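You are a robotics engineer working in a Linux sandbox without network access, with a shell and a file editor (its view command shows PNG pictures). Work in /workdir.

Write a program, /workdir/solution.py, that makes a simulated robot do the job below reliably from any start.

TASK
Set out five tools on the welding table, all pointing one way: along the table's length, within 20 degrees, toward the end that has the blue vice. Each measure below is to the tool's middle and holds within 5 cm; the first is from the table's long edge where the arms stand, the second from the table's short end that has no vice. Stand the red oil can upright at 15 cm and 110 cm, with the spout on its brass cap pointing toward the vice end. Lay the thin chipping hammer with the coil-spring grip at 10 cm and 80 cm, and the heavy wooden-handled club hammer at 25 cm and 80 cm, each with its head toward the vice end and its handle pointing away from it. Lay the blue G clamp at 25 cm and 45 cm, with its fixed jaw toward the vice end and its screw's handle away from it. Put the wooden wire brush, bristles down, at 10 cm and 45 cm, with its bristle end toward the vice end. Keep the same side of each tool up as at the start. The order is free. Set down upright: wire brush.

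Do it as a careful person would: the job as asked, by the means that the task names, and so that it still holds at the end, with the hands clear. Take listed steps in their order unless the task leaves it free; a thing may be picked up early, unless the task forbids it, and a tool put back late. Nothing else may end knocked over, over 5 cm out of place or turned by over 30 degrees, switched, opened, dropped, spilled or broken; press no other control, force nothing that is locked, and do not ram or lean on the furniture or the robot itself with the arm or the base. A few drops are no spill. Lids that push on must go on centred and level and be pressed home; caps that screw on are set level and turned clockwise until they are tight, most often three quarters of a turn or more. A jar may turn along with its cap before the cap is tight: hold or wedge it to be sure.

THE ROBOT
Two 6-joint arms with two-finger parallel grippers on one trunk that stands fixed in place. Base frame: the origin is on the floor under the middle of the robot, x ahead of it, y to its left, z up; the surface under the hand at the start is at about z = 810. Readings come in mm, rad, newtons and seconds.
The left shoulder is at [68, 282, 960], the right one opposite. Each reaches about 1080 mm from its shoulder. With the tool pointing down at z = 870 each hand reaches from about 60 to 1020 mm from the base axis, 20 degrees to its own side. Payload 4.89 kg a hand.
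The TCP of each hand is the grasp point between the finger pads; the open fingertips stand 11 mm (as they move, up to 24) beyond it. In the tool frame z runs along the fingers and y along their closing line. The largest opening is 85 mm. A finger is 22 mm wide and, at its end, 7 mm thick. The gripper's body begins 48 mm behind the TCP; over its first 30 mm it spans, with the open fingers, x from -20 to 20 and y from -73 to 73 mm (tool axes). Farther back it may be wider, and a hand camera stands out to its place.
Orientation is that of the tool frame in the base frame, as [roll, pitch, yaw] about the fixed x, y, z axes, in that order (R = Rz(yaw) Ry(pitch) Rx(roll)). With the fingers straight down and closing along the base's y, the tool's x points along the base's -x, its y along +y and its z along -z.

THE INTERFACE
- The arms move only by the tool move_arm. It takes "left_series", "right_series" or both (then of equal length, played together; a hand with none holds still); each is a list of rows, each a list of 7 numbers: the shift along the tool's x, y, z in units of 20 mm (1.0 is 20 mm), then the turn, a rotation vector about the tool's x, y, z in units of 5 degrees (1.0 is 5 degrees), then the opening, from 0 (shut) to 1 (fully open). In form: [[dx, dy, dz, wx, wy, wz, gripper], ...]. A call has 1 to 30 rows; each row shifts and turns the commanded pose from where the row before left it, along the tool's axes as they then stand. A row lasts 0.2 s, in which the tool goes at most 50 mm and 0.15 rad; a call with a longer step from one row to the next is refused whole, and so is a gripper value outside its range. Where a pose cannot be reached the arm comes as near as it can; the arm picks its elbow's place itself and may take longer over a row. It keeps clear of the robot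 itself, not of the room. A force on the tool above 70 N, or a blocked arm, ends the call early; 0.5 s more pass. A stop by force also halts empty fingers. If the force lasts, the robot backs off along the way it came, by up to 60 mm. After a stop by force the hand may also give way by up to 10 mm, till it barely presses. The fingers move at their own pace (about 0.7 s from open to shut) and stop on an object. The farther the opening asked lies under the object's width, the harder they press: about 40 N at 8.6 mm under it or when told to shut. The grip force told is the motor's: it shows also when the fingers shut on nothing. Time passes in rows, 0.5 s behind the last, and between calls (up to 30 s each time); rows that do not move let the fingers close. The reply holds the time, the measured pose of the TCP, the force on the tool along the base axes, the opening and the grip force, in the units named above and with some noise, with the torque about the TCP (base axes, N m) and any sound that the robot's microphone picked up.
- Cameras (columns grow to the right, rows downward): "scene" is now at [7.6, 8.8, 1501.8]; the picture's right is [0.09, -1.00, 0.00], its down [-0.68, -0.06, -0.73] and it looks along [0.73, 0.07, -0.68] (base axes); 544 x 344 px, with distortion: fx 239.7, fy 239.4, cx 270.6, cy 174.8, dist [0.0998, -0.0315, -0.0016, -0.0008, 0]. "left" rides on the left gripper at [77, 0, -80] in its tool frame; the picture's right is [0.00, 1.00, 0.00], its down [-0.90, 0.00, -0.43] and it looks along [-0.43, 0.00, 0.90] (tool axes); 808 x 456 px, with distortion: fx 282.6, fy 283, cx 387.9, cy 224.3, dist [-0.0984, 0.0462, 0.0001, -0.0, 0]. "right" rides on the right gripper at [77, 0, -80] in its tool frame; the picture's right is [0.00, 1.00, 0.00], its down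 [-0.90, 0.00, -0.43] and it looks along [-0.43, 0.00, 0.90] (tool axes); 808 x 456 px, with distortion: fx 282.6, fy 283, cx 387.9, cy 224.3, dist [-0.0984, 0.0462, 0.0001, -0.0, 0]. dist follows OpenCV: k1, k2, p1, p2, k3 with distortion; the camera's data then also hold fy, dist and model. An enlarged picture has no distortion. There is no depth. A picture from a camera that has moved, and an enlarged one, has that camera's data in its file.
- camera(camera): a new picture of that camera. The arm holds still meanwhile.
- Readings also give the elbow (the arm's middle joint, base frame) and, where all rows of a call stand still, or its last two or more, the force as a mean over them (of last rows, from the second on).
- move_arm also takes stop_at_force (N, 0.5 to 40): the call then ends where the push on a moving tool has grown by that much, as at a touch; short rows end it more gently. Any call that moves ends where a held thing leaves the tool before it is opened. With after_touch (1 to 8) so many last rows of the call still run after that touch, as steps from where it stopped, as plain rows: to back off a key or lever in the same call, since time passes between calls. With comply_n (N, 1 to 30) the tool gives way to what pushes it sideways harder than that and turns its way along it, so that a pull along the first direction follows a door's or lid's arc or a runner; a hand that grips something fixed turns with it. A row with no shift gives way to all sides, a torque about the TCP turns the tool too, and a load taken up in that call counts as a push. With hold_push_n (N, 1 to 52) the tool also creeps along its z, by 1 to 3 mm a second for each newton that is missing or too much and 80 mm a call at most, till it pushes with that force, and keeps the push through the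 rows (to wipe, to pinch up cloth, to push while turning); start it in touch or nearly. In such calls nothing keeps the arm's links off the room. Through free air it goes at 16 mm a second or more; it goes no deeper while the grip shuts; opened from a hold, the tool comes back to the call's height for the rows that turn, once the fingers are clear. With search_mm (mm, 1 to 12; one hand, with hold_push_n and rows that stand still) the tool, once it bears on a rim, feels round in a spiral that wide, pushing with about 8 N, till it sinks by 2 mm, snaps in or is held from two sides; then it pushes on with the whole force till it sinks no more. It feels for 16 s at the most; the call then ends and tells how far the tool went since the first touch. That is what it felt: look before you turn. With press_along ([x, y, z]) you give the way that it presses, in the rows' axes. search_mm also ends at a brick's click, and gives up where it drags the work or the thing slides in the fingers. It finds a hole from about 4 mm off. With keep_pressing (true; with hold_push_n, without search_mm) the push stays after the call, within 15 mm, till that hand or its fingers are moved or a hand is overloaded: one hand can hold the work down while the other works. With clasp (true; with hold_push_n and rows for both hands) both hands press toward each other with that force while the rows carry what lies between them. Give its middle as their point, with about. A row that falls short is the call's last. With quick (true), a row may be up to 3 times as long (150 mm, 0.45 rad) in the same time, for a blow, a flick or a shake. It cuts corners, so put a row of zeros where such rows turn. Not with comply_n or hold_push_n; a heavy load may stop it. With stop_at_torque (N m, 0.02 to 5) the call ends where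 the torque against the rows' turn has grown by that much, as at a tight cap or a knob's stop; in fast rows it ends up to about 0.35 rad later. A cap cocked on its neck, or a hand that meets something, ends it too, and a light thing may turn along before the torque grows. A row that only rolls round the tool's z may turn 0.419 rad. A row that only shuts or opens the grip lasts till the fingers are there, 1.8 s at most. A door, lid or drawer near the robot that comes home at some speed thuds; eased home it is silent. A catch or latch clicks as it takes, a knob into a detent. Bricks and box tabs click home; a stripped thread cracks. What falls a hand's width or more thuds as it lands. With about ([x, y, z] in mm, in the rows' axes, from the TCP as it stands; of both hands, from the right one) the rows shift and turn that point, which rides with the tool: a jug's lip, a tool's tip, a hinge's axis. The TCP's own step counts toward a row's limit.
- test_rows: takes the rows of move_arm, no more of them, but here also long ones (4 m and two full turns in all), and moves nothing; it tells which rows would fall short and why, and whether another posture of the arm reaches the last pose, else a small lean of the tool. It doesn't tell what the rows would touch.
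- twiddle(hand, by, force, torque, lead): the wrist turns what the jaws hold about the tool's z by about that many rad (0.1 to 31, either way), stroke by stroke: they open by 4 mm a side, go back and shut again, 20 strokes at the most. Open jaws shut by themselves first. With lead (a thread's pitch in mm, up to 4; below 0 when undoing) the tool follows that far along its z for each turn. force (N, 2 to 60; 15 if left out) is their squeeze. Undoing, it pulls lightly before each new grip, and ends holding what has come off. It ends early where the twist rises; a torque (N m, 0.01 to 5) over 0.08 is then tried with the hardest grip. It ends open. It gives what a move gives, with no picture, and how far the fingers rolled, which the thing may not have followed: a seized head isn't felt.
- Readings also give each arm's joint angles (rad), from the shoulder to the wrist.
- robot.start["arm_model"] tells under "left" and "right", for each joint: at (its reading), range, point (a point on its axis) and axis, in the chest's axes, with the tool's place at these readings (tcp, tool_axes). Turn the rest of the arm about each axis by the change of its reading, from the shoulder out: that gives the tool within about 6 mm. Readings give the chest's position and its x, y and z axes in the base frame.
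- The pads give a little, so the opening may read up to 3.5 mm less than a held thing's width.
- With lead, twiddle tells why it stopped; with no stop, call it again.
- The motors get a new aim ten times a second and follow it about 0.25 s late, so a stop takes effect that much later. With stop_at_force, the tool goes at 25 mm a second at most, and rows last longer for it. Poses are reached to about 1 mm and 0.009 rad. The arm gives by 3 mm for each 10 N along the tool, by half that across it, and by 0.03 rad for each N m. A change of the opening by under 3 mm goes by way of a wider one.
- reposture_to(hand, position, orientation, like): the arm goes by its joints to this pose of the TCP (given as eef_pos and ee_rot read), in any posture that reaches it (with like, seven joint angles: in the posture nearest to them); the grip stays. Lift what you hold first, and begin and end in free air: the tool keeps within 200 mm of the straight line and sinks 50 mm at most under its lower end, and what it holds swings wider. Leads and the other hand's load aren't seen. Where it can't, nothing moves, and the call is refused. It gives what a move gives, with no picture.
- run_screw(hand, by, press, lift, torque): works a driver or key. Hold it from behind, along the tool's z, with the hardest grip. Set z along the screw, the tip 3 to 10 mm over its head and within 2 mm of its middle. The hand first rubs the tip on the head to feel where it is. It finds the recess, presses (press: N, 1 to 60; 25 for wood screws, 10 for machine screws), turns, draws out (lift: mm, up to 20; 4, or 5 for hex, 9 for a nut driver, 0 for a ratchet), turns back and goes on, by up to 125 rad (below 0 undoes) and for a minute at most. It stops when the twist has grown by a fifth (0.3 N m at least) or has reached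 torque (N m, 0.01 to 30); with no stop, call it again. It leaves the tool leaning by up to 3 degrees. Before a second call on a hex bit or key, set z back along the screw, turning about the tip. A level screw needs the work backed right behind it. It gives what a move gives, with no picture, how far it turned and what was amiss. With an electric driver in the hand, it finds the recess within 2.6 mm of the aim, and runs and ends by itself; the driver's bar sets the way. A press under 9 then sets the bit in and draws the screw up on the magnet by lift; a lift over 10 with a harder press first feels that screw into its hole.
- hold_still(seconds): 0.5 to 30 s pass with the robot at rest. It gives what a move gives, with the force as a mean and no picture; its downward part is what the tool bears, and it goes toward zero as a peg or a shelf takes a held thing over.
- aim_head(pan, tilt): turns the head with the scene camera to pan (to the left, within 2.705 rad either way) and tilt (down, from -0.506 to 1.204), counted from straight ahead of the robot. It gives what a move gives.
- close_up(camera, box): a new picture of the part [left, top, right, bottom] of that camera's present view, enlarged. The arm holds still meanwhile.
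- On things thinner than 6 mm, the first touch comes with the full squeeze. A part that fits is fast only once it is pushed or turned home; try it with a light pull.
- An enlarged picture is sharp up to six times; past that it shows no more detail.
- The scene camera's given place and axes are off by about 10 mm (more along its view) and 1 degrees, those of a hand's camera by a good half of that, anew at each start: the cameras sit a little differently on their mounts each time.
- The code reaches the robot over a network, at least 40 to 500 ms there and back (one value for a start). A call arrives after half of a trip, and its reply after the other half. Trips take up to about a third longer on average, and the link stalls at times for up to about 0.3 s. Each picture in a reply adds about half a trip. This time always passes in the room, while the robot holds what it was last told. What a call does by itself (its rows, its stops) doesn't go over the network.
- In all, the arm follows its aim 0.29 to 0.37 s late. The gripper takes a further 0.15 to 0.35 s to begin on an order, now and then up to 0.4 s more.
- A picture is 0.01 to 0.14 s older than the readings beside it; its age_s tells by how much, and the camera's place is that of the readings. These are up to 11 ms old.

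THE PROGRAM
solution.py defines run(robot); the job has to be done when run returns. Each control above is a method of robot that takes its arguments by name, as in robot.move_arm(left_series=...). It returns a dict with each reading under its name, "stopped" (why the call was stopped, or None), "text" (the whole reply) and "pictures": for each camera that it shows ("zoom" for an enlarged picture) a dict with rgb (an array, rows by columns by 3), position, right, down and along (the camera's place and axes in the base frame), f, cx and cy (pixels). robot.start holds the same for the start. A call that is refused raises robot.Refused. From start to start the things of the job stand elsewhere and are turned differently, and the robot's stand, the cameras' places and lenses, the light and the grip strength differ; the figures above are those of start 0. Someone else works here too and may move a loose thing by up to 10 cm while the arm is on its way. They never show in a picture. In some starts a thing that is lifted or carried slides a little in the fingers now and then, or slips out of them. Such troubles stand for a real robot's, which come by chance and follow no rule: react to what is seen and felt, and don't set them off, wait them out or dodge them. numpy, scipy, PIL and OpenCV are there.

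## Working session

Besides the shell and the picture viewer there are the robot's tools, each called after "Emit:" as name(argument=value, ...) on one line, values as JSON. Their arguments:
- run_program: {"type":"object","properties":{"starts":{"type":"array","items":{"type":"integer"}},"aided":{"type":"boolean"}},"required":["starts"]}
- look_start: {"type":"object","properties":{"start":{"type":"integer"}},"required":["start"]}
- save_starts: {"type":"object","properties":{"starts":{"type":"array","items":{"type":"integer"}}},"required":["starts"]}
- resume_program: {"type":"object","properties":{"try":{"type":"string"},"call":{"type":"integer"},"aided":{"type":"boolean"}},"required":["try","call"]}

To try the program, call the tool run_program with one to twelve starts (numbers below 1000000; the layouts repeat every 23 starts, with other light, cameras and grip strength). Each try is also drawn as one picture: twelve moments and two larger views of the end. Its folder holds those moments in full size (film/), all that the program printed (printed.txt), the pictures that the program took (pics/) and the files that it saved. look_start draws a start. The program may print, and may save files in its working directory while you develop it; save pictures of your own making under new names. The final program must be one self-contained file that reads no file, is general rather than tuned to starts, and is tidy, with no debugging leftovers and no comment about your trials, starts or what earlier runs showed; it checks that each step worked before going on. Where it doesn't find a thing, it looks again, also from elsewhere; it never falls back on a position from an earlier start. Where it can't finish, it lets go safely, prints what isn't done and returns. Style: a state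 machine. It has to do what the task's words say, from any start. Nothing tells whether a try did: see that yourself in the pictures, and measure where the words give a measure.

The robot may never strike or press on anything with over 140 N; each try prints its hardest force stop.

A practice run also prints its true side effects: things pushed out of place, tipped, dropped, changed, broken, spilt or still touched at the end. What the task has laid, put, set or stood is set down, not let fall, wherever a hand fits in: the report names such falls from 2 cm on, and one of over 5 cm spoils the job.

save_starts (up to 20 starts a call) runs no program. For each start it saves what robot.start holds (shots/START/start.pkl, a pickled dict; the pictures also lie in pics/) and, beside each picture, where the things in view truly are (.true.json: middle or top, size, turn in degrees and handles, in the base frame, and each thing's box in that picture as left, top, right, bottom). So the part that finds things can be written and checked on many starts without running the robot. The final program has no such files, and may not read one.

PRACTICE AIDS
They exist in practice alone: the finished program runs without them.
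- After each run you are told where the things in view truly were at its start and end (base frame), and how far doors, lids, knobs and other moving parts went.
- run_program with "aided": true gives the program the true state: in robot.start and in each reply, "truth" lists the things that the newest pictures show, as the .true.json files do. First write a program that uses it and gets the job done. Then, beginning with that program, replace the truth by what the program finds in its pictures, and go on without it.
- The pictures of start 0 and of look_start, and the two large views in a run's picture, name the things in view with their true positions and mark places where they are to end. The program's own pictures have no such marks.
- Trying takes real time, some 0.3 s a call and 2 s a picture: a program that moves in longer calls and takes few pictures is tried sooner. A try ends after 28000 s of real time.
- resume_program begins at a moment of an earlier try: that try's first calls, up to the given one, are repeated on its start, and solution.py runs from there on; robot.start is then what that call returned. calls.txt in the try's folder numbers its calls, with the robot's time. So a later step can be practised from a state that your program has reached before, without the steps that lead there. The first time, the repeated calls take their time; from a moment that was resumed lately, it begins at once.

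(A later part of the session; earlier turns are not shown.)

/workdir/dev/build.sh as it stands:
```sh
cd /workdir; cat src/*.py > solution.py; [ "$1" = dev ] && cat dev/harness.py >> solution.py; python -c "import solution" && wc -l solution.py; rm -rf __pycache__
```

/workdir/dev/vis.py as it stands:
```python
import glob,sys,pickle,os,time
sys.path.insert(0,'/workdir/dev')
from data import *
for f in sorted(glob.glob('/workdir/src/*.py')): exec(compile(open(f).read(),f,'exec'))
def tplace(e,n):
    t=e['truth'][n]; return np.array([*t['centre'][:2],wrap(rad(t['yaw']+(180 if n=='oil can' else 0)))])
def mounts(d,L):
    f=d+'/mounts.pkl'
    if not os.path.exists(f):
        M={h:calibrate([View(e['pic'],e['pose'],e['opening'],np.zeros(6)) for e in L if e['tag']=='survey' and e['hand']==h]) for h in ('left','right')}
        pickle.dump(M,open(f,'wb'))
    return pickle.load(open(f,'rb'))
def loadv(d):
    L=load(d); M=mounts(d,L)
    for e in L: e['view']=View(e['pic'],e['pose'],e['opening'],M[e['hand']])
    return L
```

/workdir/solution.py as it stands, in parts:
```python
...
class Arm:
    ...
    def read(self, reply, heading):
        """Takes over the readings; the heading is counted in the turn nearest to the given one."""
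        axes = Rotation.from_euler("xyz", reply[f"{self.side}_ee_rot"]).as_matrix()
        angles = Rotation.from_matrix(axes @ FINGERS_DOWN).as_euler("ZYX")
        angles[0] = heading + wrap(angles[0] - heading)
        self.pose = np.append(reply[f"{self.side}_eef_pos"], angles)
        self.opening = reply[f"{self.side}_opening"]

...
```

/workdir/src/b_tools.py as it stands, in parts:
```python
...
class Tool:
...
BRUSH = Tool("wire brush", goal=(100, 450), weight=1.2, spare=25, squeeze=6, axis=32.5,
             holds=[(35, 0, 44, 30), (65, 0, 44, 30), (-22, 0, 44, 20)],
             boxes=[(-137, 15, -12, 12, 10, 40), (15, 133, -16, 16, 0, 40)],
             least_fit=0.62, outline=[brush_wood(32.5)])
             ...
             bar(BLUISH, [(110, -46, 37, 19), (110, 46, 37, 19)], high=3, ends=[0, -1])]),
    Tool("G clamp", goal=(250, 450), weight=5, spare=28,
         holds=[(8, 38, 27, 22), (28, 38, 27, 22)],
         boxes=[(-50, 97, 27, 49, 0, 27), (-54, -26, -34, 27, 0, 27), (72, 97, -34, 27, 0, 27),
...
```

```bash
cd /workdir && cat src/a_base.py src/f_arm.py src/g_plan.py
```

```text
"""Sets out five tools on the welding table.

The hand cameras find the table, the tools (by fitting their outlines) and what else stands about.
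Each tool is then gripped from above, carried low over the table, set down by touch and looked at again.
"""
import itertools
from collections import Counter
from dataclasses import dataclass, replace
from functools import cached_property

import cv2
import numpy as np
from scipy.ndimage import maximum_filter1d
from scipy.optimize import least_squares
from scipy.spatial.transform import Rotation

rad = np.radians
TABLE_Z = 810.0
FINGERS_DOWN = np.diag([-1.0, 1.0, -1.0])


# ---------------------------------------------------------------- geometry
# Lengths are in mm. A place on the table is (x, y, direction) in the base frame.
# A hand pose is (x, y, z, heading, pitch, roll), the angles counted from "fingers down".

def wrap(angle):
    return (angle + np.pi) % (2 * np.pi) - np.pi


def put(places, points):
    """Carries points from a thing's own frame to the base frame, for one place or an array
    of them. Columns after x and y stay as they are."""
    places, points = np.asarray(places, float), np.asarray(points, float)
    x, y, direction = (places[..., k].reshape(places.shape[:-1] + (1,) * (points.ndim - 1)) for k in range(3))
    c, s = np.cos(direction), np.sin(direction)
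    moved = np.broadcast_to(points, places.shape[:-1] + points.shape).copy()
    moved[..., 0] = x + c * points[..., 0] - s * points[..., 1]
    moved[..., 1] = y + s * points[..., 0] + c * points[..., 1]
    return moved


def turn(places, vectors):
    """Like put, for directions."""
    return put(np.multiply(places, (0, 0, 1)), vectors)


def tool_axes(pose):
    return Rotation.from_euler("ZYX", pose[3:]).as_matrix() @ FINGERS_DOWN


def fingers_down(pose):
    return pose * (1, 1, 1, 1, 0, 0)


def raised(pose, lift):
    return pose + np.array([0, 0, lift, 0, 0, 0])


def fingertip_reach(opening):
    """How far the fingertips stand beyond the TCP."""
    return np.interp(opening, [0, 21, 39, 59, 85], [24, 24, 22.7, 19, 11])


class Grid:
    """A raster over the table: rows run along the base's x, columns along its y."""

    def __init__(self, corners, cell):
        corners = np.asarray(corners, float)[:, :2]
        self.origin, self.cell = corners.min(0), cell
        self.shape = tuple(int(span / cell) + 1 for span in np.ptp(corners, axis=0))

    def index(self, points):
        cells = np.rint((np.asarray(points)[..., :2] - self.origin) / self.cell).astype(int)
        return cells[..., 0].clip(0, self.shape[0] - 1), cells[..., 1].clip(0, self.shape[1] - 1)

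    def point(self, row, column):
        return self.origin + self.cell * np.stack([row, column], -1)


# ---------------------------------------------------------------- the arms

FULLY_OPEN = 85.0
TRAVEL_Z = TABLE_Z + 250
# For the left hand, as (x, y, z, heading); mirrored for the right. The first is where it rests.
LOOKOUTS = [(450, 620, 1170, 0), (470, 430, 1190, 0), (470, 170, 1190, 0), (640, 70, 1170, rad(70)),
            (760, 120, 1170, 0), (760, 260, 1170, 0), (750, 400, 1170, 0), (610, 520, 1170, rad(-70))]


class Setback(Exception):
    """A step didn't work; the text says what was seen or felt."""


class Arm:
    def __init__(self, robot, side):
        self.robot, self.side = robot, side
        self.mirror = 1 if side == "left" else -1
        self.base = np.array([60.0, 420.0 * self.mirror])
        self.lookouts = [np.array([x, self.mirror * y, z, self.mirror * heading, 0, 0]) for x, y, z, heading in LOOKOUTS]
        self.mount_error = None
        self.asked_opening, self.gripping = FULLY_OPEN, False
        self.read(robot.start, 0.0)

    def read(self, reply, heading):
        """Takes over the readings; the heading is counted in the turn nearest to the given one."""
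        axes = Rotation.from_euler("xyz", reply[f"{self.side}_ee_rot"]).as_matrix()
        angles = Rotation.from_matrix(axes @ FINGERS_DOWN).as_euler("ZYX")
        angles[0] = heading + wrap(angles[0] - heading)
        self.pose = np.append(reply[f"{self.side}_eef_pos"], angles)
        self.opening = reply[f"{self.side}_opening"]

    def rows(self, poses, step, swing):
        """The rows that lead through these poses, and the pose after each."""
        path = [self.pose]
        for pose in poses:
            change = pose - path[-1]
            count = max(1, int(np.ceil(max(np.linalg.norm(change[:3]) / step, np.abs(change[3:]).sum() / swing))))
            path.extend(np.linspace(path[-1], pose, count + 1)[1:])
        path.append(path[-1])
        rows = []
        for before, after in zip(path, path[1:]):
            back = tool_axes(before).T
            rows.append([*(back @ (after - before)[:3] / 20).tolist(),
                         *(Rotation.from_matrix(back @ tool_axes(after)).as_rotvec() / rad(5)).tolist(),
                         float(self.asked_opening / FULLY_OPEN)])
        return rows, path[1:]

    def reaches(self, poses):
        rows, _ = self.rows(poses, 400, 1.0)
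        return "every row is in reach" in self.robot.test_rows(**{f"{self.side}_series": rows[:30]})["text"]

    def play(self, poses, step, swing, **options):
        """Goes through the poses and comes to rest. Returns why it was stopped, or None."""
        rows, path = self.rows(poses, step, swing)
        for first in range(0, len(rows), 30):
            reply = self.robot.move_arm(**{f"{self.side}_series": rows[first:first + 30]}, **options)
            self.read(reply, np.mean([pose[3] for pose in path[first:first + 30]]))
            if reply["stopped"]:
                return reply["stopped"]
        return None

    def move(self, poses, step=45, swing=0.14):
        stopped = self.play(poses, step, swing)
        if stopped:
            raise Setback(stopped)

    def is_at(self, pose):
        return np.linalg.norm((self.pose - pose)[:3]) < 20 and np.abs(self.pose - pose)[3:].max() < rad(8)

    def feel_toward(self, pose, force):
        """Creeps toward a pose until the hand meets something. Returns whether it did."""
        return self.play([pose], 5, 0.03, stop_at_force=force) is not None

    def set_opening(self, opening, gripping=False):
        self.asked_opening, self.gripping = min(opening, FULLY_OPEN), gripping
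        self.play([self.pose], 1, 1)

    def close_on(self, grasp):
        self.set_opening(max(grasp.width - grasp.tool.squeeze, 0), gripping=True)

    def pinches(self):
        """Whether there is anything between the closed fingers."""
        return self.gripping and self.opening > self.asked_opening + 2

    def holds(self, grasp):
        return self.pinches() and abs(self.opening - grasp.width) < 6

    def aloft(self, pose, z=TRAVEL_Z):
        """A pose above the given one, clear of all on the table, drawn in as far as the arm's reach asks."""
        out = pose[:2] - self.base
        farthest = 790 - 0.5 * (z - TRAVEL_Z)
        return np.array([*(self.base + out * min(1, farthest / np.linalg.norm(out))), max(pose[2], z), *pose[3:]])

    def way_to(self, pose):
        """The poses that lead the empty hand up, across and down to a pose."""
        return [self.aloft(self.pose), self.aloft(pose), pose]

    def back_off(self, distance):
        """Draws the hand back along its fingers, then points them down."""
        back = self.pose - np.append(distance * tool_axes(self.pose)[:, 2], (0, 0, 0))
        self.move([back, fingers_down(back)])

    def rest(self):
        """Goes to the resting pose; by its joints where the direct way doesn't get there."""
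        home = self.lookouts[0]
        if not self.is_at(home):
            self.play(self.way_to(home), 45, 0.14)
        if not self.is_at(home):
            self.read(self.robot.reposture_to(hand=self.side, position=home[:3].tolist(), orientation=[np.pi, 0.0, np.pi],
                                              like=list(self.robot.start[f"{self.side}_joint angles"])), 0.0)

    def look(self):
        picture = self.robot.camera(camera=self.side)["pictures"][self.side]
        return View(picture, self.pose, self.opening, np.zeros(6) if self.mount_error is None else self.mount_error)

    def look_from(self, poses):
        views = []
        for pose in poses:
            self.move([self.aloft(self.pose), pose])
            views.append(self.look())
        return views


# ---------------------------------------------------------------- grasps and ways

CLEARANCE = 22.0
NARROW = (12.0, 5.0)   # spare openings for where room is short
# Where the two hands meet, and at what heading: off the middle, so that neither wrist is stretched straight.
MEETING_POINT, MEETING_HEADING = np.array([470.0, 170.0, TABLE_Z + 320]), rad(-22)


@dataclass(frozen=True)
class Grasp:
    tool: Tool
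    hold: tuple
    flip: float      # of the hand against the tool: 0 or half a turn
    spare: float     # the opening beyond the tool's width
    pitch: float
    roll: float

    @property
    def width(self):
        return self.hold[3]

    @property
    def opening(self):
        return self.width + self.spare

    @property
    def grip(self):
        return np.add(self.hold[:3], (0, 0, abs(np.sin(self.roll)) * self.opening / 2))

    def pose(self, place, lift=0.0, back=0.0):
        """The hand's pose for the tool at this place; `back` is counted along the tool."""
        x, y, z = put(place, self.grip - (back, 0, 0))
        return np.array([x, y, TABLE_Z + z + lift, place[2] + self.flip,
                         self.pitch - self.tool.lean * np.cos(self.flip), self.roll])

    def meeting_pose(self, roll, gap=0.0):
        """The hand's pose for the tool at the meeting point, both rolled about the tool's length."""
        angles = (MEETING_HEADING, 0, roll)
        offset = turn((0, 0, -self.flip), self.grip + (0, 0, gap - self.tool.axis))
        return np.append(MEETING_POINT + Rotation.from_euler("ZYX", angles).apply(offset), angles)

    def place(self, pose):
        """The tool's place for the hand at this pose."""
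        direction = pose[3] - self.flip
        return np.append(pose[:2] - turn((0, 0, direction), self.grip[:2]), direction)

    def likeness(self, other):
        same = [self.flip == other.flip, self.hold == other.hold, (self.pitch, self.roll) == (other.pitch, other.roll)]
        return (np.dot(same, (0.5, 2, 2)) + 8 * all(same)) * (self.tool is other.tool)

    def underside(self, opening, back=0.0):
        """The lowest points of the fingers, palm, wrist and camera, in the tool's frame."""
        half, tip = opening / 2, fingertip_reach(opening)
        side = box_points([(-11, 11, half, half + 8, tip, 0), (-11, 11, half + 8, half + 14, tip - 6, 0),
                           (-20, 20, half, half + 26, tip - 40, 0), (-20, 20, 0, 73, -48, 0),
                           (-40, 40, 0, 40, -78, 0), (40, 100, 0, 25, -55, 0)])[:, :3]
        pose = self.pose(np.zeros(3), back=back)
        return pose[:3] - (0, 0, TABLE_Z) + np.vstack([side, side * (1, -1, 1)]) @ tool_axes(pose).T


def grasps(tool):
    """All ways to take a tool, each with a cost for how far it departs from the plain one."""
    leans = [(0, 0)] if tool.lean or tool.roll else [(0, 0), (rad(15), 0), (rad(-15), 0), (0, rad(10)), (0, rad(-10))]
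    for hold, flip, spare, lean in itertools.product(tool.holds, (0, np.pi), (tool.spare, NARROW[0]), leans):
        yield (abs(hold[0] - tool.holds[0][0]) * tool.weight / 40 + 0.5 * (spare < tool.spare) + 8 * any(lean),
               Grasp(tool, hold, flip, spare, *lean))


def plan_way(grasp, start, end, table, close, wide):
    """The poses that carry a tool from start to end: round other things where it can, and as low as they allow.

    The obstacles are given with a close and a wide margin; the close one does for leaving and arriving."""
    body = np.vstack([grasp.tool.solid[:, :3], grasp.underside(grasp.width)])
    middle = table.measures((start + end) / 2)
    bends = [table.place(*middle)] + [table.place(from_edge, max(middle[1] + aside, 100))
                                      for from_edge in range(100, 451, 70) for aside in range(-280, 281, 70)]
    bends = np.array([(x, y, direction) for x, y, _ in bends for direction in np.linspace(start[2], end[2], 3)])
    ways = np.concatenate([np.linspace(start, bends, 16, axis=1), np.linspace(bends, end, 16, axis=1)[:, 1:]], 1)
    lifts = maximum_filter1d(np.array([wide.lift(way, body) for way in ways]), 3, axis=1)
    lengths = np.linalg.norm(np.diff(ways, axis=1) * (1, 1, 100), axis=2)
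    best = np.argmin((lengths * (1 + (lifts[:, 1:] + lifts[:, :-1]) / 25)).sum(1) + 5 * lifts.max(1))
    way, lifts = ways[best], lifts[best]
    for stretch in (np.minimum.accumulate(lifts) > 0, np.minimum.accumulate(lifts[::-1])[::-1] > 0):
        lifts[stretch] = lifts[stretch].clip(0, close.lift(way[stretch], body).max(initial=0))
    return [grasp.pose(place, lift + CLEARANCE) for place, lift in zip(way, lifts)]
```

```bash
cd /workdir && cat src/h_job.py
```

```text
# ---------------------------------------------------------------- the job

MOST_TRIES = 10      # for each tool
MOST_SURVEYS = 4
MOST_SETBACKS = 30
HOVER, LOW = 100.0, 45.0


class Job:
    """A state machine: each state is a method that returns the next state, or None at the end.

    survey -> choose -> plan -> approach -> descend -> grip -> carry -> set_down -> inspect -> choose ... -> review

    A touch in descend leads to narrow; a fallen tool is righted in hand_over, between two carries;
    any other step that doesn't work leads to recover and from there to relocate."""

    def __init__(self, robot):
        self.robot = robot
        self.arms = [Arm(robot, "right"), Arm(robot, "left")]
        self.table = self.grid = self.other_things = None
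        self.places = {}            # of the tools, as last seen
        self.surveys = self.setbacks = 0
        self.tries = Counter()      # by the tool's name
        self.failed_grasps = []
        self.not_set_down = set()   # the names of tools that were lifted and have not been set down since
        self.reviewed = False       # whether all tools were looked at since one was last handled
        self.tool = self.target = self.arm = self.grasp = self.way = None

    def run(self):
        state = self.survey
        while state:
            try:
                state = state()
            except (Setback, self.robot.Refused) as setback:
                print(f"{self.tool.name if self.tool else 'Looking around'}: {setback}")
                self.setbacks += 1
                state = self.recover if self.setbacks < MOST_SETBACKS else None
        self.finish()

    # What is known

    def goal(self, tool):
        return self.table.place(*tool.goal)

    def in_place(self, tool):
        if tool.roll or tool not in self.places or tool.name in self.not_set_down:
            return False
        off = self.places[tool] - self.goal(tool)
        return np.abs(off[:2]).max() < 28 and abs(wrap(off[2])) < rad(11)

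    def others(self, tool):
        return {other: place for other, place in self.places.items() if other.name != tool.name}

    def note(self, tool, place):
        self.places = {**self.others(tool), tool: place}

    def obstacles(self, tool):
        return [Obstacles(self.grid, self.others(tool), margin, self.other_things) for margin in (5, 20)]

    def free_goal(self, tool):
        """The tool's goal or a place just beside it; None while another tool is in the way."""
        others = Obstacles(self.grid, self.others(tool), 15)
        nudges = sorted(itertools.product((0, -8, 8, -16, 16), repeat=2), key=np.linalg.norm)
        targets = (self.table.place(*np.add(tool.goal, nudge)) for nudge in nudges)
        return next((target for target in targets if others.lift(target, tool.solid) == 0), None)

    def others_goals(self, tool, margin):
        return Obstacles(self.grid, {other: self.goal(other) for other in TOOLS if other.name != tool.name}, margin)

    def spare_place(self, tool):
        """The nearest place for the tool that is clear of all things and of the other tools' goals."""
        spots = np.array([(*self.table.place(from_edge, from_end)[:2], direction)
                          for from_edge in range(100, 451, 25) for from_end in range(150, 1201, 25)
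                          for direction in (self.goal(tool)[2], self.places[tool][2])])
        taken = sum(obstacles.lift(spots, tool.solid) for obstacles in (*self.obstacles(tool), self.others_goals(tool, 25)))
        return spots[np.argmin(100 * taken + np.linalg.norm((spots - self.places[tool])[:, :2], axis=1))]

    # Looking

    def around(self, tool):
        return Grid(self.places[tool][:2] + np.array([(-240, -240), (240, 240)]), 2.5)

    def sight(self, tool, views, grid, directions=ALL_DIRECTIONS):
        """The best sighting of a tool that isn't another tool taken for it."""
        others = Obstacles(self.grid, self.others(tool), 8)
        return next((sighting for sighting in sightings(tool.outline, views, grid, directions)
                     if (others.overlap(sighting.place, tool.solid) > 0).mean() < 0.5), Sighting(np.zeros(3), 0, 0))

    def spot(self, tool, views, grid=None):
        """Looks for a tool, near its last place unless a grid is given, and notes where it is.
        It takes several views to tell which way up it lies."""
        grid = grid or self.around(tool)
        found = {lying: self.sight(lying, views, grid) for lying in (ways_to_lie(tool) if len(views) > 1 else [tool])}
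        tool = max(found, key=lambda lying: found[lying].weight)
        seen = found[tool].fit > tool.least_fit and found[tool].share > 0.6
        if seen:
            self.note(tool, found[tool].place)
        return seen

    def has_moved(self, before, after, along, across):
        """Whether the tool's grip lies so much elsewhere at one place than at the other."""
        shift = turn(-before, put(after, self.grasp.grip) - put(before, self.grasp.grip))
        return abs(shift[0]) > along or abs(shift[1]) > across or abs(wrap(after[2] - before[2])) > rad(9)

    def still_there(self):
        """Whether a new picture shows the tool where the fingers expect it, and nowhere else clearly better."""
        tool, place, view = self.tool, self.places[self.tool], self.arm.look()
        here = refine(tool.outline, [view], [view_layers(view, tool.outline)], place)
        best = self.sight(tool, [view], self.around(tool), place[2] + rad(np.arange(-24, 25, 4)))
        return here.fit > DOUBT and not (best.weight > here.weight + 0.1 and self.has_moved(place, best.place, 28, 10))

    # Handling the tool

    def other_arm(self, arm):
        return next(other for other in self.arms if other is not arm)

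    def options(self, close, wide):
        """The ways to move the tool: cost, arm, grasp, and its start and end as the wrist turns."""
        tool, place = self.tool, self.places[self.tool]
        for cost, grasp in grasps(tool):
            hand = grasp.underside(grasp.opening, tool.slide)
            cost += np.sqrt(close.overlap([place] if tool.roll else [place, self.target], hand).sum() / 10)
            cost += wide.lift(place, hand) / 50 + sum(grasp.likeness(failed) for failed in self.failed_grasps)
            first = wrap(place[2] + grasp.flip)
            last = MEETING_HEADING if tool.roll else wrap(self.target[2] + grasp.flip)
            for arm, heading in itertools.product(self.arms, (first, first - np.copysign(2 * np.pi, first))):
                stretch = max(np.linalg.norm(spot[:2] - arm.base) for spot in (place, self.target))
                rights_it = abs(wrap(tool.roll * np.cos(grasp.flip) - arm.mirror * abs(tool.roll))) < 0.1
                if abs(heading) < rad(215) and stretch < 1050 and rights_it:
                    yield (cost + stretch / 200 + 0.6 * abs(heading) + 0.5 * abs(last - heading), arm, grasp,
                           np.append(place[:2], heading - grasp.flip), np.append(self.target[:2], last - grasp.flip))

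    def check_hold(self):
        if not self.arm.holds(self.grasp):
            raise Setback(f"the fingers stand at {self.arm.opening:.0f} mm, not at its {self.grasp.width:.0f} mm")

    def follow(self, way):
        """Carries the tool through these poses, checking the hold after every few."""
        for first in range(-5, len(way), 6):
            stretch = way[max(first, 0):first + 6]
            self.arm.move(stretch, step=22, swing=0.1)
            self.check_hold()
            if not self.arm.is_at(stretch[-1]):
                raise Setback("the hand fell short of its aim")

    def bring(self):
        """Carries the tool from its place to above the target."""
        self.way = plan_way(self.grasp, self.places[self.tool], self.target, self.table, *self.obstacles(self.tool))
        self.follow(self.way)

    def lower(self):
        """Lowers the held tool until it is borne; more firmly, to level it, if it touches early.
        Returns how far the hand then is above the height at which it gripped."""
        place = self.grasp.place(self.arm.pose)
        for force in (max(2.5, 0.8 * self.tool.weight), self.tool.weight + 6):
            self.arm.feel_toward(self.grasp.pose(place, -12), force)
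            height = self.arm.pose[2] - self.grasp.pose(place)[2]
            if height < 6:
                break
        return height

    def let_go(self):
        """Opens the fingers and draws them up from the tool."""
        if self.arm.gripping:
            self.note(self.tool, self.grasp.place(self.arm.pose))
            self.arm.set_opening(self.grasp.opening)
        if self.tool.slide:
            self.arm.move([self.arm.pose - np.append(turn(self.places[self.tool], (5, 0, 0)), (0, 0, 0))])
        self.arm.move([raised(self.arm.pose, max(0, self.grasp.pose(np.zeros(3), HOVER)[2] - self.arm.pose[2]))], step=25)
        self.arm.set_opening(FULLY_OPEN)

    def put_down_here(self):
        """Sets down whatever the fingers still hold, and lets go."""
        if self.arm.pinches():
            self.lower()
        self.let_go()

    # The states

    def survey(self):
        """Looks at the table from many sides, each time from other places, and finds all that is on it."""
        self.tool = None
        aside = np.array([-20, 25 * (-1) ** self.surveys, -10, 0.1, 0, 0]) * self.surveys
        self.surveys += 1
        for arm in self.arms:
            arm.rest()
        views = []
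        for arm in self.arms:
            seen = arm.look_from([pose + aside for pose in arm.lookouts])
            arm.rest()
            if arm.mount_error is None:
                arm.mount_error = calibrate(seen)
            if arm.mount_error is not None:
                for view in seen:
                    view.correct(arm.mount_error)
                views += seen
        if all(arm.mount_error is not None for arm in self.arms):
            self.table = self.table or find_table(views)
        if not self.table:
            return self.survey if self.surveys < MOST_SURVEYS else None

        corners = [self.table.place(from_edge, from_end) for from_edge in (-60, 720) for from_end in (-40, 1550)]
        self.grid, self.places = Grid(corners, 2.5), {}
        for tool in TOOLS:
            self.spot(tool, views, Grid(corners, 3.5))
        for (tool, place), view in itertools.product(self.places.items(), views):
            for box in tool.boxes:
                view.blank(put(place, box_corners(box, 5)))
        on_table = self.table.measures(self.grid.point(*np.indices(self.grid.shape))).min(-1) > 20
        under_tools = Obstacles(self.grid, self.places, 10).heights
        self.other_things = measure_heights(views, self.grid) * on_table * ((under_tools == 0) | (under_tools > 100))
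        return self.choose

    def choose(self):
        """Picks a tool that has fallen over or whose goal is free, or else one to be put out of the way."""
        if len(self.places) < len(TOOLS) and self.surveys < MOST_SURVEYS:
            return self.survey
        waiting = [tool for tool in TOOLS + FALLEN
                   if tool in self.places and not self.in_place(tool) and self.tries[tool.name] < MOST_TRIES]
        waiting.sort(key=lambda tool: sum(failed.tool is tool for failed in self.failed_grasps))
        for tool in waiting:
            target = MEETING_POINT if tool.roll else self.free_goal(tool)
            if target is not None:
                self.tool, self.target = tool, target
                return self.plan
        for tool in waiting:
            if self.others_goals(tool, 15).lift(self.places[tool], tool.solid) > 0:
                self.tool, self.target = tool, self.spare_place(tool)
                return self.plan
        return None if self.reviewed else self.review

    def plan(self):
        """Picks the arm and the grasp: clear of other things, with little turning, and in reach all the way."""
        tool = self.tool
        self.tries[tool.name] += 1
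        self.reviewed = False
        obstacles = self.obstacles(tool)
        for _, arm, grasp, start, end in sorted(self.options(*obstacles), key=lambda option: option[0])[:60]:
            self.other_arm(arm).rest()
            way = plan_way(grasp, start, end, self.table, *obstacles)
            if arm.reaches([*arm.way_to(grasp.pose(start, LOW + 25, tool.slide)), grasp.pose(start),
                            *way[::5], grasp.pose(end), grasp.pose(end, HOVER)]):
                self.arm, self.grasp, self.places[tool], self.target = arm, grasp, start, end
                return self.approach
        print(f"{tool.name}: out of reach")
        self.tries[tool.name] = MOST_TRIES
        return self.choose

    def approach(self):
        """Goes over the tool and looks at it closely."""
        tool, planned = self.tool, self.places[self.tool]
        toward_middle = max(0, self.grasp.hold[0] - 50)
        way = self.arm.way_to(self.grasp.pose(planned, HOVER, toward_middle))
        if not self.arm.reaches(way):
            way = self.arm.way_to(self.grasp.pose(planned, LOW + 25, tool.slide))
        self.arm.move(way)
        if not self.spot(tool, [self.arm.look()]):
            raise Setback("not seen under the hand")
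        place = self.places[tool]
        place[2] = planned[2] + wrap(place[2] - planned[2])
        return self.choose if self.has_moved(planned, place, 15, 15) else self.descend

    def descend(self):
        """Lowers the open fingers round the tool, feeling for a touch and watching that it stays put."""
        tool, place = self.tool, self.places[self.tool]
        self.arm.move([np.append(self.grasp.pose(place, 0, tool.slide)[:2], self.arm.pose[2:])])
        self.arm.set_opening(self.grasp.opening)
        for lift in (LOW, 0):
            if self.arm.feel_toward(self.grasp.pose(place, lift, tool.slide), 6):
                return self.narrow
            if not self.still_there():
                raise Setback("no longer seen between the fingers")
        return self.grip

    def narrow(self):
        """After a touch on the way down: backs off, to try again with the fingers closer together."""
        self.arm.move([raised(self.arm.pose, 30)])
        narrower = [spare for spare in NARROW if spare < self.grasp.spare]
        if not narrower:
            self.failed_grasps.append(self.grasp)
            raise Setback("the hand met something on its way down")
        self.grasp = replace(self.grasp, spare=narrower[0])
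        return self.descend

    def grip(self):
        if self.tool.slide:
            self.arm.set_opening(min(self.grasp.opening, self.grasp.width + 10))
            self.arm.feel_toward(self.grasp.pose(self.places[self.tool]), 12)
        self.arm.close_on(self.grasp)
        if not self.arm.holds(self.grasp):
            self.failed_grasps.append(self.grasp)
        self.check_hold()
        return self.carry

    def carry(self):
        self.not_set_down.add(self.tool.name)
        self.bring()
        return self.hand_over if self.tool.roll else self.set_down

    def hand_over(self):
        """Rights a fallen tool: this hand rolls it half of the way, the other takes it and rolls it the rest."""
        taker, upright = self.other_arm(self.arm), ways_to_lie(self.tool)[0]
        grasp = Grasp(upright, upright.holds[0], self.grasp.flip, upright.spare + 10, 0, 0)
        roll = taker.mirror * abs(self.tool.roll) / 2
        self.follow([self.grasp.meeting_pose(0), self.grasp.meeting_pose(roll)])
        ready = grasp.meeting_pose(-roll, 160)
        taker.move([taker.aloft(fingers_down(ready)), ready])
        taker.set_opening(grasp.opening)
        taker.move([grasp.meeting_pose(-roll, 50)], step=22)
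        if not taker.feel_toward(grasp.meeting_pose(-roll), 4) and taker.is_at(grasp.meeting_pose(-roll)):
            taker.close_on(grasp)
        if taker.holds(grasp):
            self.arm, self.grasp, self.tool = taker, replace(grasp, spare=upright.spare), upright
        empty = self.other_arm(self.arm)
        empty.set_opening(empty.opening + 20)
        empty.back_off(160)
        empty.set_opening(FULLY_OPEN)
        empty.rest()

        self.follow([self.grasp.meeting_pose(0)])
        place = self.grasp.place(self.arm.pose)
        self.note(self.tool, place)
        goal = None if self.tool.roll else self.free_goal(self.tool)
        self.target = self.spare_place(self.tool) if goal is None else goal
        self.target[2] = place[2] + wrap(self.target[2] - place[2])
        if self.tool.roll:
            self.bring()
            raise Setback("the other hand did not get hold of it")
        return self.carry

    def set_down(self):
        """Lowers the tool onto the table and lets go; takes it back if something else is in the way."""
        height = self.lower()
        self.check_hold()
        if height < -9:
            raise Setback("no table felt under it")
        if height > 15:
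            print(f"{self.tool.name}: borne {height:.0f} mm above the table, so it is taken back")
            self.follow([raised(pose, height) for pose in self.way[::-1]])
            self.put_down_here()
            return self.review
        self.not_set_down.discard(self.tool.name)
        self.let_go()
        return self.inspect

    def inspect(self):
        return self.choose if self.spot(self.tool, [self.arm.look()]) else self.relocate

    def recover(self):
        if not (self.tool and self.grasp and self.grasp.tool is self.tool):
            return self.survey if self.surveys < MOST_SURVEYS else None
        self.put_down_here()
        return self.relocate

    def relocate(self):
        """Looks for the tool again from higher up, and from further sides if need be."""
        arm, views = self.arm, []
        over = np.array([*self.places[self.tool][:2], 0, arm.pose[3], 0, 0])
        for asides in ([(20, -80, 0), (-90, 0, 0), (20, 80, 0)], [(0, 140, 0.5), (-60, -140, 1)]):
            views += arm.look_from([arm.aloft(over + (x, y, 0, -np.copysign(swing, over[3]), 0, 0), TRAVEL_Z + 50)
                                    for x, y, swing in asides])
            if self.spot(self.tool, views):
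                return self.choose
        self.places = self.others(self.tool)
        return self.choose

    def review(self):
        """Looks at all the tools once more, with the hands clear of them."""
        self.tool, self.reviewed, views = None, True, []
        for arm in self.arms:
            arm.rest()
        for arm in self.arms:
            views += arm.look_from(arm.lookouts[1:3])
            arm.rest()
        for tool in list(self.places):
            if not self.spot(tool, views):
                self.places = self.others(tool)
        return self.choose

    def finish(self):
        """Leaves the hands empty and clear, and tells what isn't done."""
        try:
            if self.arm and self.arm.asked_opening < FULLY_OPEN:
                self.put_down_here()
            for arm in self.arms:
                arm.rest()
        except (Setback, self.robot.Refused) as setback:
            print(f"The hands did not get to their rest: {setback}")
        found = {tool.name for tool in self.places}
        left = [tool.name + ("" if tool.name in found else " (not found)") for tool in TOOLS if not self.in_place(tool)]
        print("Not done: " + ", ".join(left) if left else "All five tools are set out.")


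def run(robot):
    Job(robot).run()
```

```bash
cd /workdir && ls -t runs | head -20; cat dev/summ.py; cat dev/slips.py
```

```text
019_start3780
019_start5217
019_start1032
019_start2451
019_start7004
019_start9318
018_start146
018_start20
018_start277
018_start508
018_start22
018_start21
017_start24
017_start28
016_start38
016_start36
016_start39
016_start42
016_start40
016_start37
import os,sys,glob,re
for d in sorted(glob.glob('/workdir/runs/%s_*'%sys.argv[1]),key=lambda d:int(d.split('start')[1])):
    if not os.path.exists(d+'/log.txt'): print(d,'no log'); continue
    L=open(d+'/log.txt').read().split('\n'); lifts=[max(eval(re.search(r'lifts (\[.*?\])',l)[1])) for l in L if 'lifts' in l]
    fits={}
    for l in L:
        m=re.search(r'sight (\w+).* fit ([\d.]+)',l)
        if m and '@' not in l: fits.setdefault(m[1],[]).append(float(m[2]))
    print(d.split('/')[-1],'lifts',lifts,'tilts',[t for t in re.findall(r'carry.*tilt (\d+)','\n'.join(L)) if int(t)>3],'minfit',[min(v) for v in fits.values()],'unreach',sum('unreachable' in l for l in L),'plans',sum(' plan ' in l for l in L))
    for i,l in enumerate(L):
        m=re.search(r'err \[(.*)\]',l)
        if m and '@' not in l and 'chipping' not in l and (abs(eval(m[1])[0])>10 or abs(eval(m[1])[1])>5 or abs(eval(m[1])[2])>4): print('   ',l.strip())
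        if '!!' in l and len(sys.argv)>2: print('   ',l.strip()[:60],'|',L[i+1].strip()[:90])
        if 'Traceback' in l: print('\n'.join(L[i:]))
import glob,re,sys
for d in sorted(glob.glob('/workdir/runs/0*_start*')):
    if d.split('/')[-1][:3] < sys.argv[1] or d.split('/')[-1][:3] in ('010','011','012','013'): continue
    try: L=open(d+'/log.txt').read().split('\n')
    except: continue
    g=[int(re.search(r'open [\d.]+ grip (\d+)',l)[1]) for l in L if ' grip club' in l]
    out=[]; t0=0
    for i,l in enumerate(L):
        m=re.match(r'\s*([\d.]+) grip',l)
        if m: t0=float(m[1])
        if '!!' in l:
            n=next((x for x in L[i+1:] if re.match(r'\s*[\d.]+ \w',x)),'')
            m=re.match(r'\s*([\d.]+) (\w+) (\w+)',n)
            if m and m[2] in('carry','set_down'): out.append('%s+%.1fs'%(m[3],float(m[1])-t0))
    print(d.split('/')[-1],'grip',g[:1],out)
```

```bash
cd /workdir && for d in runs/018_* runs/019_*; do echo "== $d"; cat $d/printed.txt; done; python dev/slips.py 014; ls runs/019_start3780
```

```text
== runs/018_start146
club hammer: no longer seen between the fingers
club hammer: the fingers stand at 0 mm, not at its 26 mm
All five tools are set out.
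== runs/018_start20
wire brush: no longer seen between the fingers
club hammer: the fingers stand at 0 mm, not at its 26 mm
club hammer: the fingers stand at 0 mm, not at its 26 mm
All five tools are set out.
== runs/018_start21
All five tools are set out.
== runs/018_start22
All five tools are set out.
== runs/018_start277
wire brush: no longer seen between the fingers
club hammer: stopped in row 7 (left hand): the held thing left the tool; the commanded pose is now the measured one
All five tools are set out.
== runs/018_start508
club hammer: no longer seen between the fingers
All five tools are set out.
== runs/019_start1032
club hammer: stopped in row 7 (right hand): the held thing left the tool; the commanded pose is now the measured one
All five tools are set out.
== runs/019_start2451
G clamp: stopped in row 7 (left hand): the held thing left the tool; the commanded pose is now the measured one
All five tools are set out.
== runs/019_start3780
oil can: the fingers stand at 18 mm, not at its 40 mm
chipping hammer: stopped in row 7 (right hand): the held thing left the tool; the commanded pose is now the measured one
chipping hammer: no longer seen between the fingers
All five tools are set out.
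== runs/019_start5217
chipping hammer: the fingers stand at 0 mm, not at its 10 mm
club hammer: stopped in row 7 (right hand): the held thing left the tool; the commanded pose is now the measured one
All five tools are set out.
== runs/019_start7004
All five tools are set out.
== runs/019_start9318
All five tools are set out.
014_start23 grip [24] ['club+6.6s']
014_start24 grip [42] []
014_start25 grip [38] []
014_start26 grip [22] ['club+3.8s', 'club+1.7s', 'club+3.9s']
014_start27 grip [22] []
014_start28 grip [26] []
015_start29 grip [36] []
015_start30 grip [24] []
015_start31 grip [34] ['wire+1.8s']
015_start32 grip [20] []
015_start33 grip [37] ['wire+8.0s', 'wire+4.4s']
015_start34 grip [32] []
015_start35 grip [29] []
016_start36 grip [26] ['club+5.3s', 'club+1.3s', 'g+1.3s', 'g+3.4s']
016_start37 grip [28] []
016_start38 grip [27] ['oil+12.7s', 'chipping+14.0s', 'wire+14.8s', 'g+1.6s']
016_start39 grip [40] []
016_start40 grip [43] []
016_start41 grip [34] []
016_start42 grip [33] []
017_start24 grip [42] []
017_start28 grip [26] []
calls.txt
film
film.png
pics
printed.txt
solution.py
```

```bash
cd /workdir && cat dev/t_order.py; cat dev/harness.py; head -30 runs/019_start3780/calls.txt
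```

```text
import sys,re; sys.path.insert(0,'/workdir/dev')
from vis import *
class R: start={f'{s}_{k}':v for s in('left','right') for k,v in(('ee_rot',[np.pi,0,np.pi]),('eef_pos',[0,0,0]),('opening',85))}
for d in sorted(glob.glob('/workdir/runs/01[456]_*'))[int(sys.argv[1])::2]:
    log=open(d+'/log.txt').read(); corner=np.array(re.search(r'corner \[(.*?)\]',log)[1].split(),float)
    job=Job(R); job.table=Table(corner,np.array([1.,0]),np.array([0,-1.]))
    origin,job.other_things=pickle.load(open(d+'/heights.pkl','rb')); job.grid=Grid([origin,origin+2.5*(np.array(job.other_things.shape)-.5)],2.5)
    P={t:np.array(eval(re.search(r'sight %s (\[.*?\])'%t.name,log)[1]),float)*(1,1,np.pi/180) for t in TOOLS}; memo={}
    def cost(t,done):
        k=(t,frozenset(done))
        if k not in memo:
            job.places={o:(job.goal(o) if o in done else P[o].copy()) for o in TOOLS}; job.tool=t; job.target=job.free_goal(t)
            if job.target is None: memo[k]=None
            else:
                ob=job.obstacles(t); _,a,g,s,e=min(job.options(*ob),key=lambda o:o[0]); w=np.array(plan_way(g,s,e,job.table,*ob))
                lift=w[:,2]-TABLE_Z-g.grip[2]; seg=np.linalg.norm(np.diff(w[:,:4],axis=0)*(1,1,0,100),axis=1)
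                memo[k]=(int(seg[np.maximum(lift[1:],lift[:-1])>38].sum()),int(lift.max()))
        return memo[k]
    def play(order,greedy):
        done=[];tot=0;s=''
        while len(done)<5:
            c=(t for t in order if t not in done and cost(t,done))
            if greedy:
                c=list(itertools.takewhile(lambda t:True,c)); t=next((t for t in c if cost(t,done)[0]==0),c[0])
            else: t=next(c)
            tot+=cost(t,done)[0]; s+=t.name[:2]+(str(cost(t,done)[1]) if cost(t,done)[0] else '')+' '; done.append(t)
        return '%4d %-22s'%(tot,s)
    can,chip,brush,club,clamp=TOOLS
    print(d[-2:],play(TOOLS,0),play([can,chip,club,brush,clamp],0),play([can,chip,club,brush,clamp],1),flush=True)


# ---- development harness (not part of the final program)
import pickle, time, traceback
LOG = []; PICS = []; TRUTH = {}; NOW = [0.0, None]
class Proxy:
    def __init__(s, r): s.r = r; s.start = r.start; s.Refused = r.Refused; s.note(r.start)
    def note(s, rep):
        NOW[0] = rep.get('time', NOW[0])
        if 'left_eef_pos' in rep: NOW[1] = rep
        for t in rep.get('truth', []) or []: TRUTH[t['name']] = t
        return rep
    def __getattr__(s, k):
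        def call(**kw):
            rep = s.note(getattr(s.r, k)(**kw))
            if k == 'test_rows' and 'every row' not in rep['text']: LOG.append('      unreachable ' + rep['text'][:140])
            if k == 'camera': s.pic = rep['pictures'][kw['camera']]
            return rep
        return call
def f1(a): return np.round(np.asarray(a, float) * ([1, 1, 57.3] if len(a) == 3 else [1, 1, 1, 57.3, 57.3, 57.3])).astype(int).tolist()
def true_place(tool):
    t = TRUTH.get(tool.name.lower())
    return None if t is None else np.array([*t['centre'][:2], wrap(rad(t['yaw'] + (180 if tool.name == 'oil can' else 0)))])
STATE = ['']
Tool.__repr__ = lambda s: '%s@%d' % (s.name, s.roll * 57.3)
_look = Arm.look
def look(self):
    v = _look(self); p = dict(self.robot.pic); p['rgb'] = cv2.imencode('.png', p['rgb'])[1]
    PICS.append(dict(tag=STATE[0], hand=self.side, pic=p, pose=self.pose, opening=self.opening, truth=dict(TRUTH))); return v
Arm.look = look
_sight = Job.sight
def sight(self, tool, views, grid, *a):
    s = _sight(self, tool, views, grid, *a); tp = true_place(tool)
    LOG.append('      #%d sight %s %s fit %.2f share %.2f %s' % (len(PICS) - 1, tool.name + ('@%d' % round(tool.roll * 57.3) if tool.roll else ''), f1(s.place), s.fit, s.share,
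               '' if tp is None else 'err %s' % f1(np.append(turn(-tp, s.place - tp)[:2], wrap(s.place[2] - tp[2])))))
    return s
Job.sight = sight
def traced(name):
    f = getattr(Job, name)
    def g(self):
        STATE[0] = name + (' ' + self.tool.name.lower() if self.tool and name not in ('survey', 'review') else ''); t0 = time.time()
        try: return f(self)
        except Setback as e: LOG.append('  !! %s' % e); raise
        finally:
            x = ''
            if name == 'plan' and self.grasp: x = '%s flip %.0f hold %.0f open %.0f lean %.2f %.2f from %s to %s' % (self.arm.side, self.grasp.flip, self.grasp.hold[0], self.grasp.opening, self.grasp.pitch, self.grasp.roll, f1(self.places[self.tool]), f1(self.target))
            elif name == 'survey' and self.table: x = 'corner %s' % self.table.corner.round(); pickle.dump((self.grid.origin, self.other_things), open('heights.pkl', 'wb'))
            elif name in ('grip', 'carry', 'hand_over', 'set_down', 'descend', 'recover'):
                a = self.arm; t = TRUTH.get(self.tool.name.lower(), {}) if self.tool else {}
                x = 'pose %s open %.1f grip %.0f F %s tilt %s' % (f1(a.pose), a.opening, NOW[1][a.side + '_grasp_force'], NOW[1][a.side + '_ft_force'], t.get('tilt'))
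            if name != 'choose': LOG.append('%6.1f %s %s (%.0fs)' % (NOW[0], STATE[0], x, time.time() - t0))
    g.__name__ = name; setattr(Job, name, g)
for n in 'survey choose plan approach descend narrow grip carry hand_over set_down inspect recover relocate review'.split(): traced(n)
_way = plan_way
_lower = Job.lower
def lower(self):
    h = _lower(self); LOG.append('      lowered to %.1f open %.1f' % (h, self.arm.opening)); return h
Job.lower = lower
def plan_way(grasp, start, end, table, *obstacles):
    w = _way(grasp, start, end, table, *obstacles)
    if STATE[0].startswith('carry'): LOG.append('      lifts %s bend %s' % ([int(p[2] - TABLE_Z - grasp.grip[2]) for p in w[::2]], f1(grasp.place(w[15]))))
    return w
def run(robot):
    job = Job(Proxy(robot))
    try: job.run()
    except Exception: LOG.append(traceback.format_exc()); raise
    finally:
        pickle.dump(PICS, open('pics.pkl', 'wb')); pickle.dump({a.side: a.mount_error for a in job.arms}, open('mounts.pkl', 'wb')); open('log.txt', 'w').write('\n'.join(LOG) + '\n')
1 3.2 s move_arm
2 6.2 s move_arm
3 7.6 s move_arm
4 7.8 s camera
5 10.0 s move_arm
6 10.2 s camera
7 12.7 s move_arm
8 12.8 s camera
9 15.9 s move_arm
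10 16.0 s camera
11 19.1 s move_arm
12 19.2 s camera
13 21.3 s move_arm
14 21.4 s camera
15 23.5 s move_arm
16 23.6 s camera
17 26.7 s move_arm
18 26.9 s camera
19 30.1 s move_arm
20 33.1 s move_arm
21 33.2 s camera
22 35.5 s move_arm
23 35.7 s camera
24 38.2 s move_arm
25 38.3 s camera
26 41.4 s move_arm
27 41.5 s camera
28 44.6 s move_arm
29 44.7 s camera
30 46.8 s move_arm
```

```bash
cd /workdir && python - <<'E'
p='src/b_tools.py'
s=open(p).read()
assert s.count("    BRUSH,\n")==1
s=s.replace("    BRUSH,\n","")
s=s.replace('    Tool("G clamp"','    BRUSH,\n    Tool("G clamp"')
open(p,'w').write(s)
E
sh dev/build.sh && diff /tmp/solution_v1.py solution.py; grep -n "TOOLS\[" solution.py; cp solution.py /tmp/solution_v2.py; md5sum solution.py
```

```text
1200 solution.py
183d182
<     BRUSH,
189a189
>     BRUSH,
80287af703a91702d46dca02b96c95e6  solution.py
```

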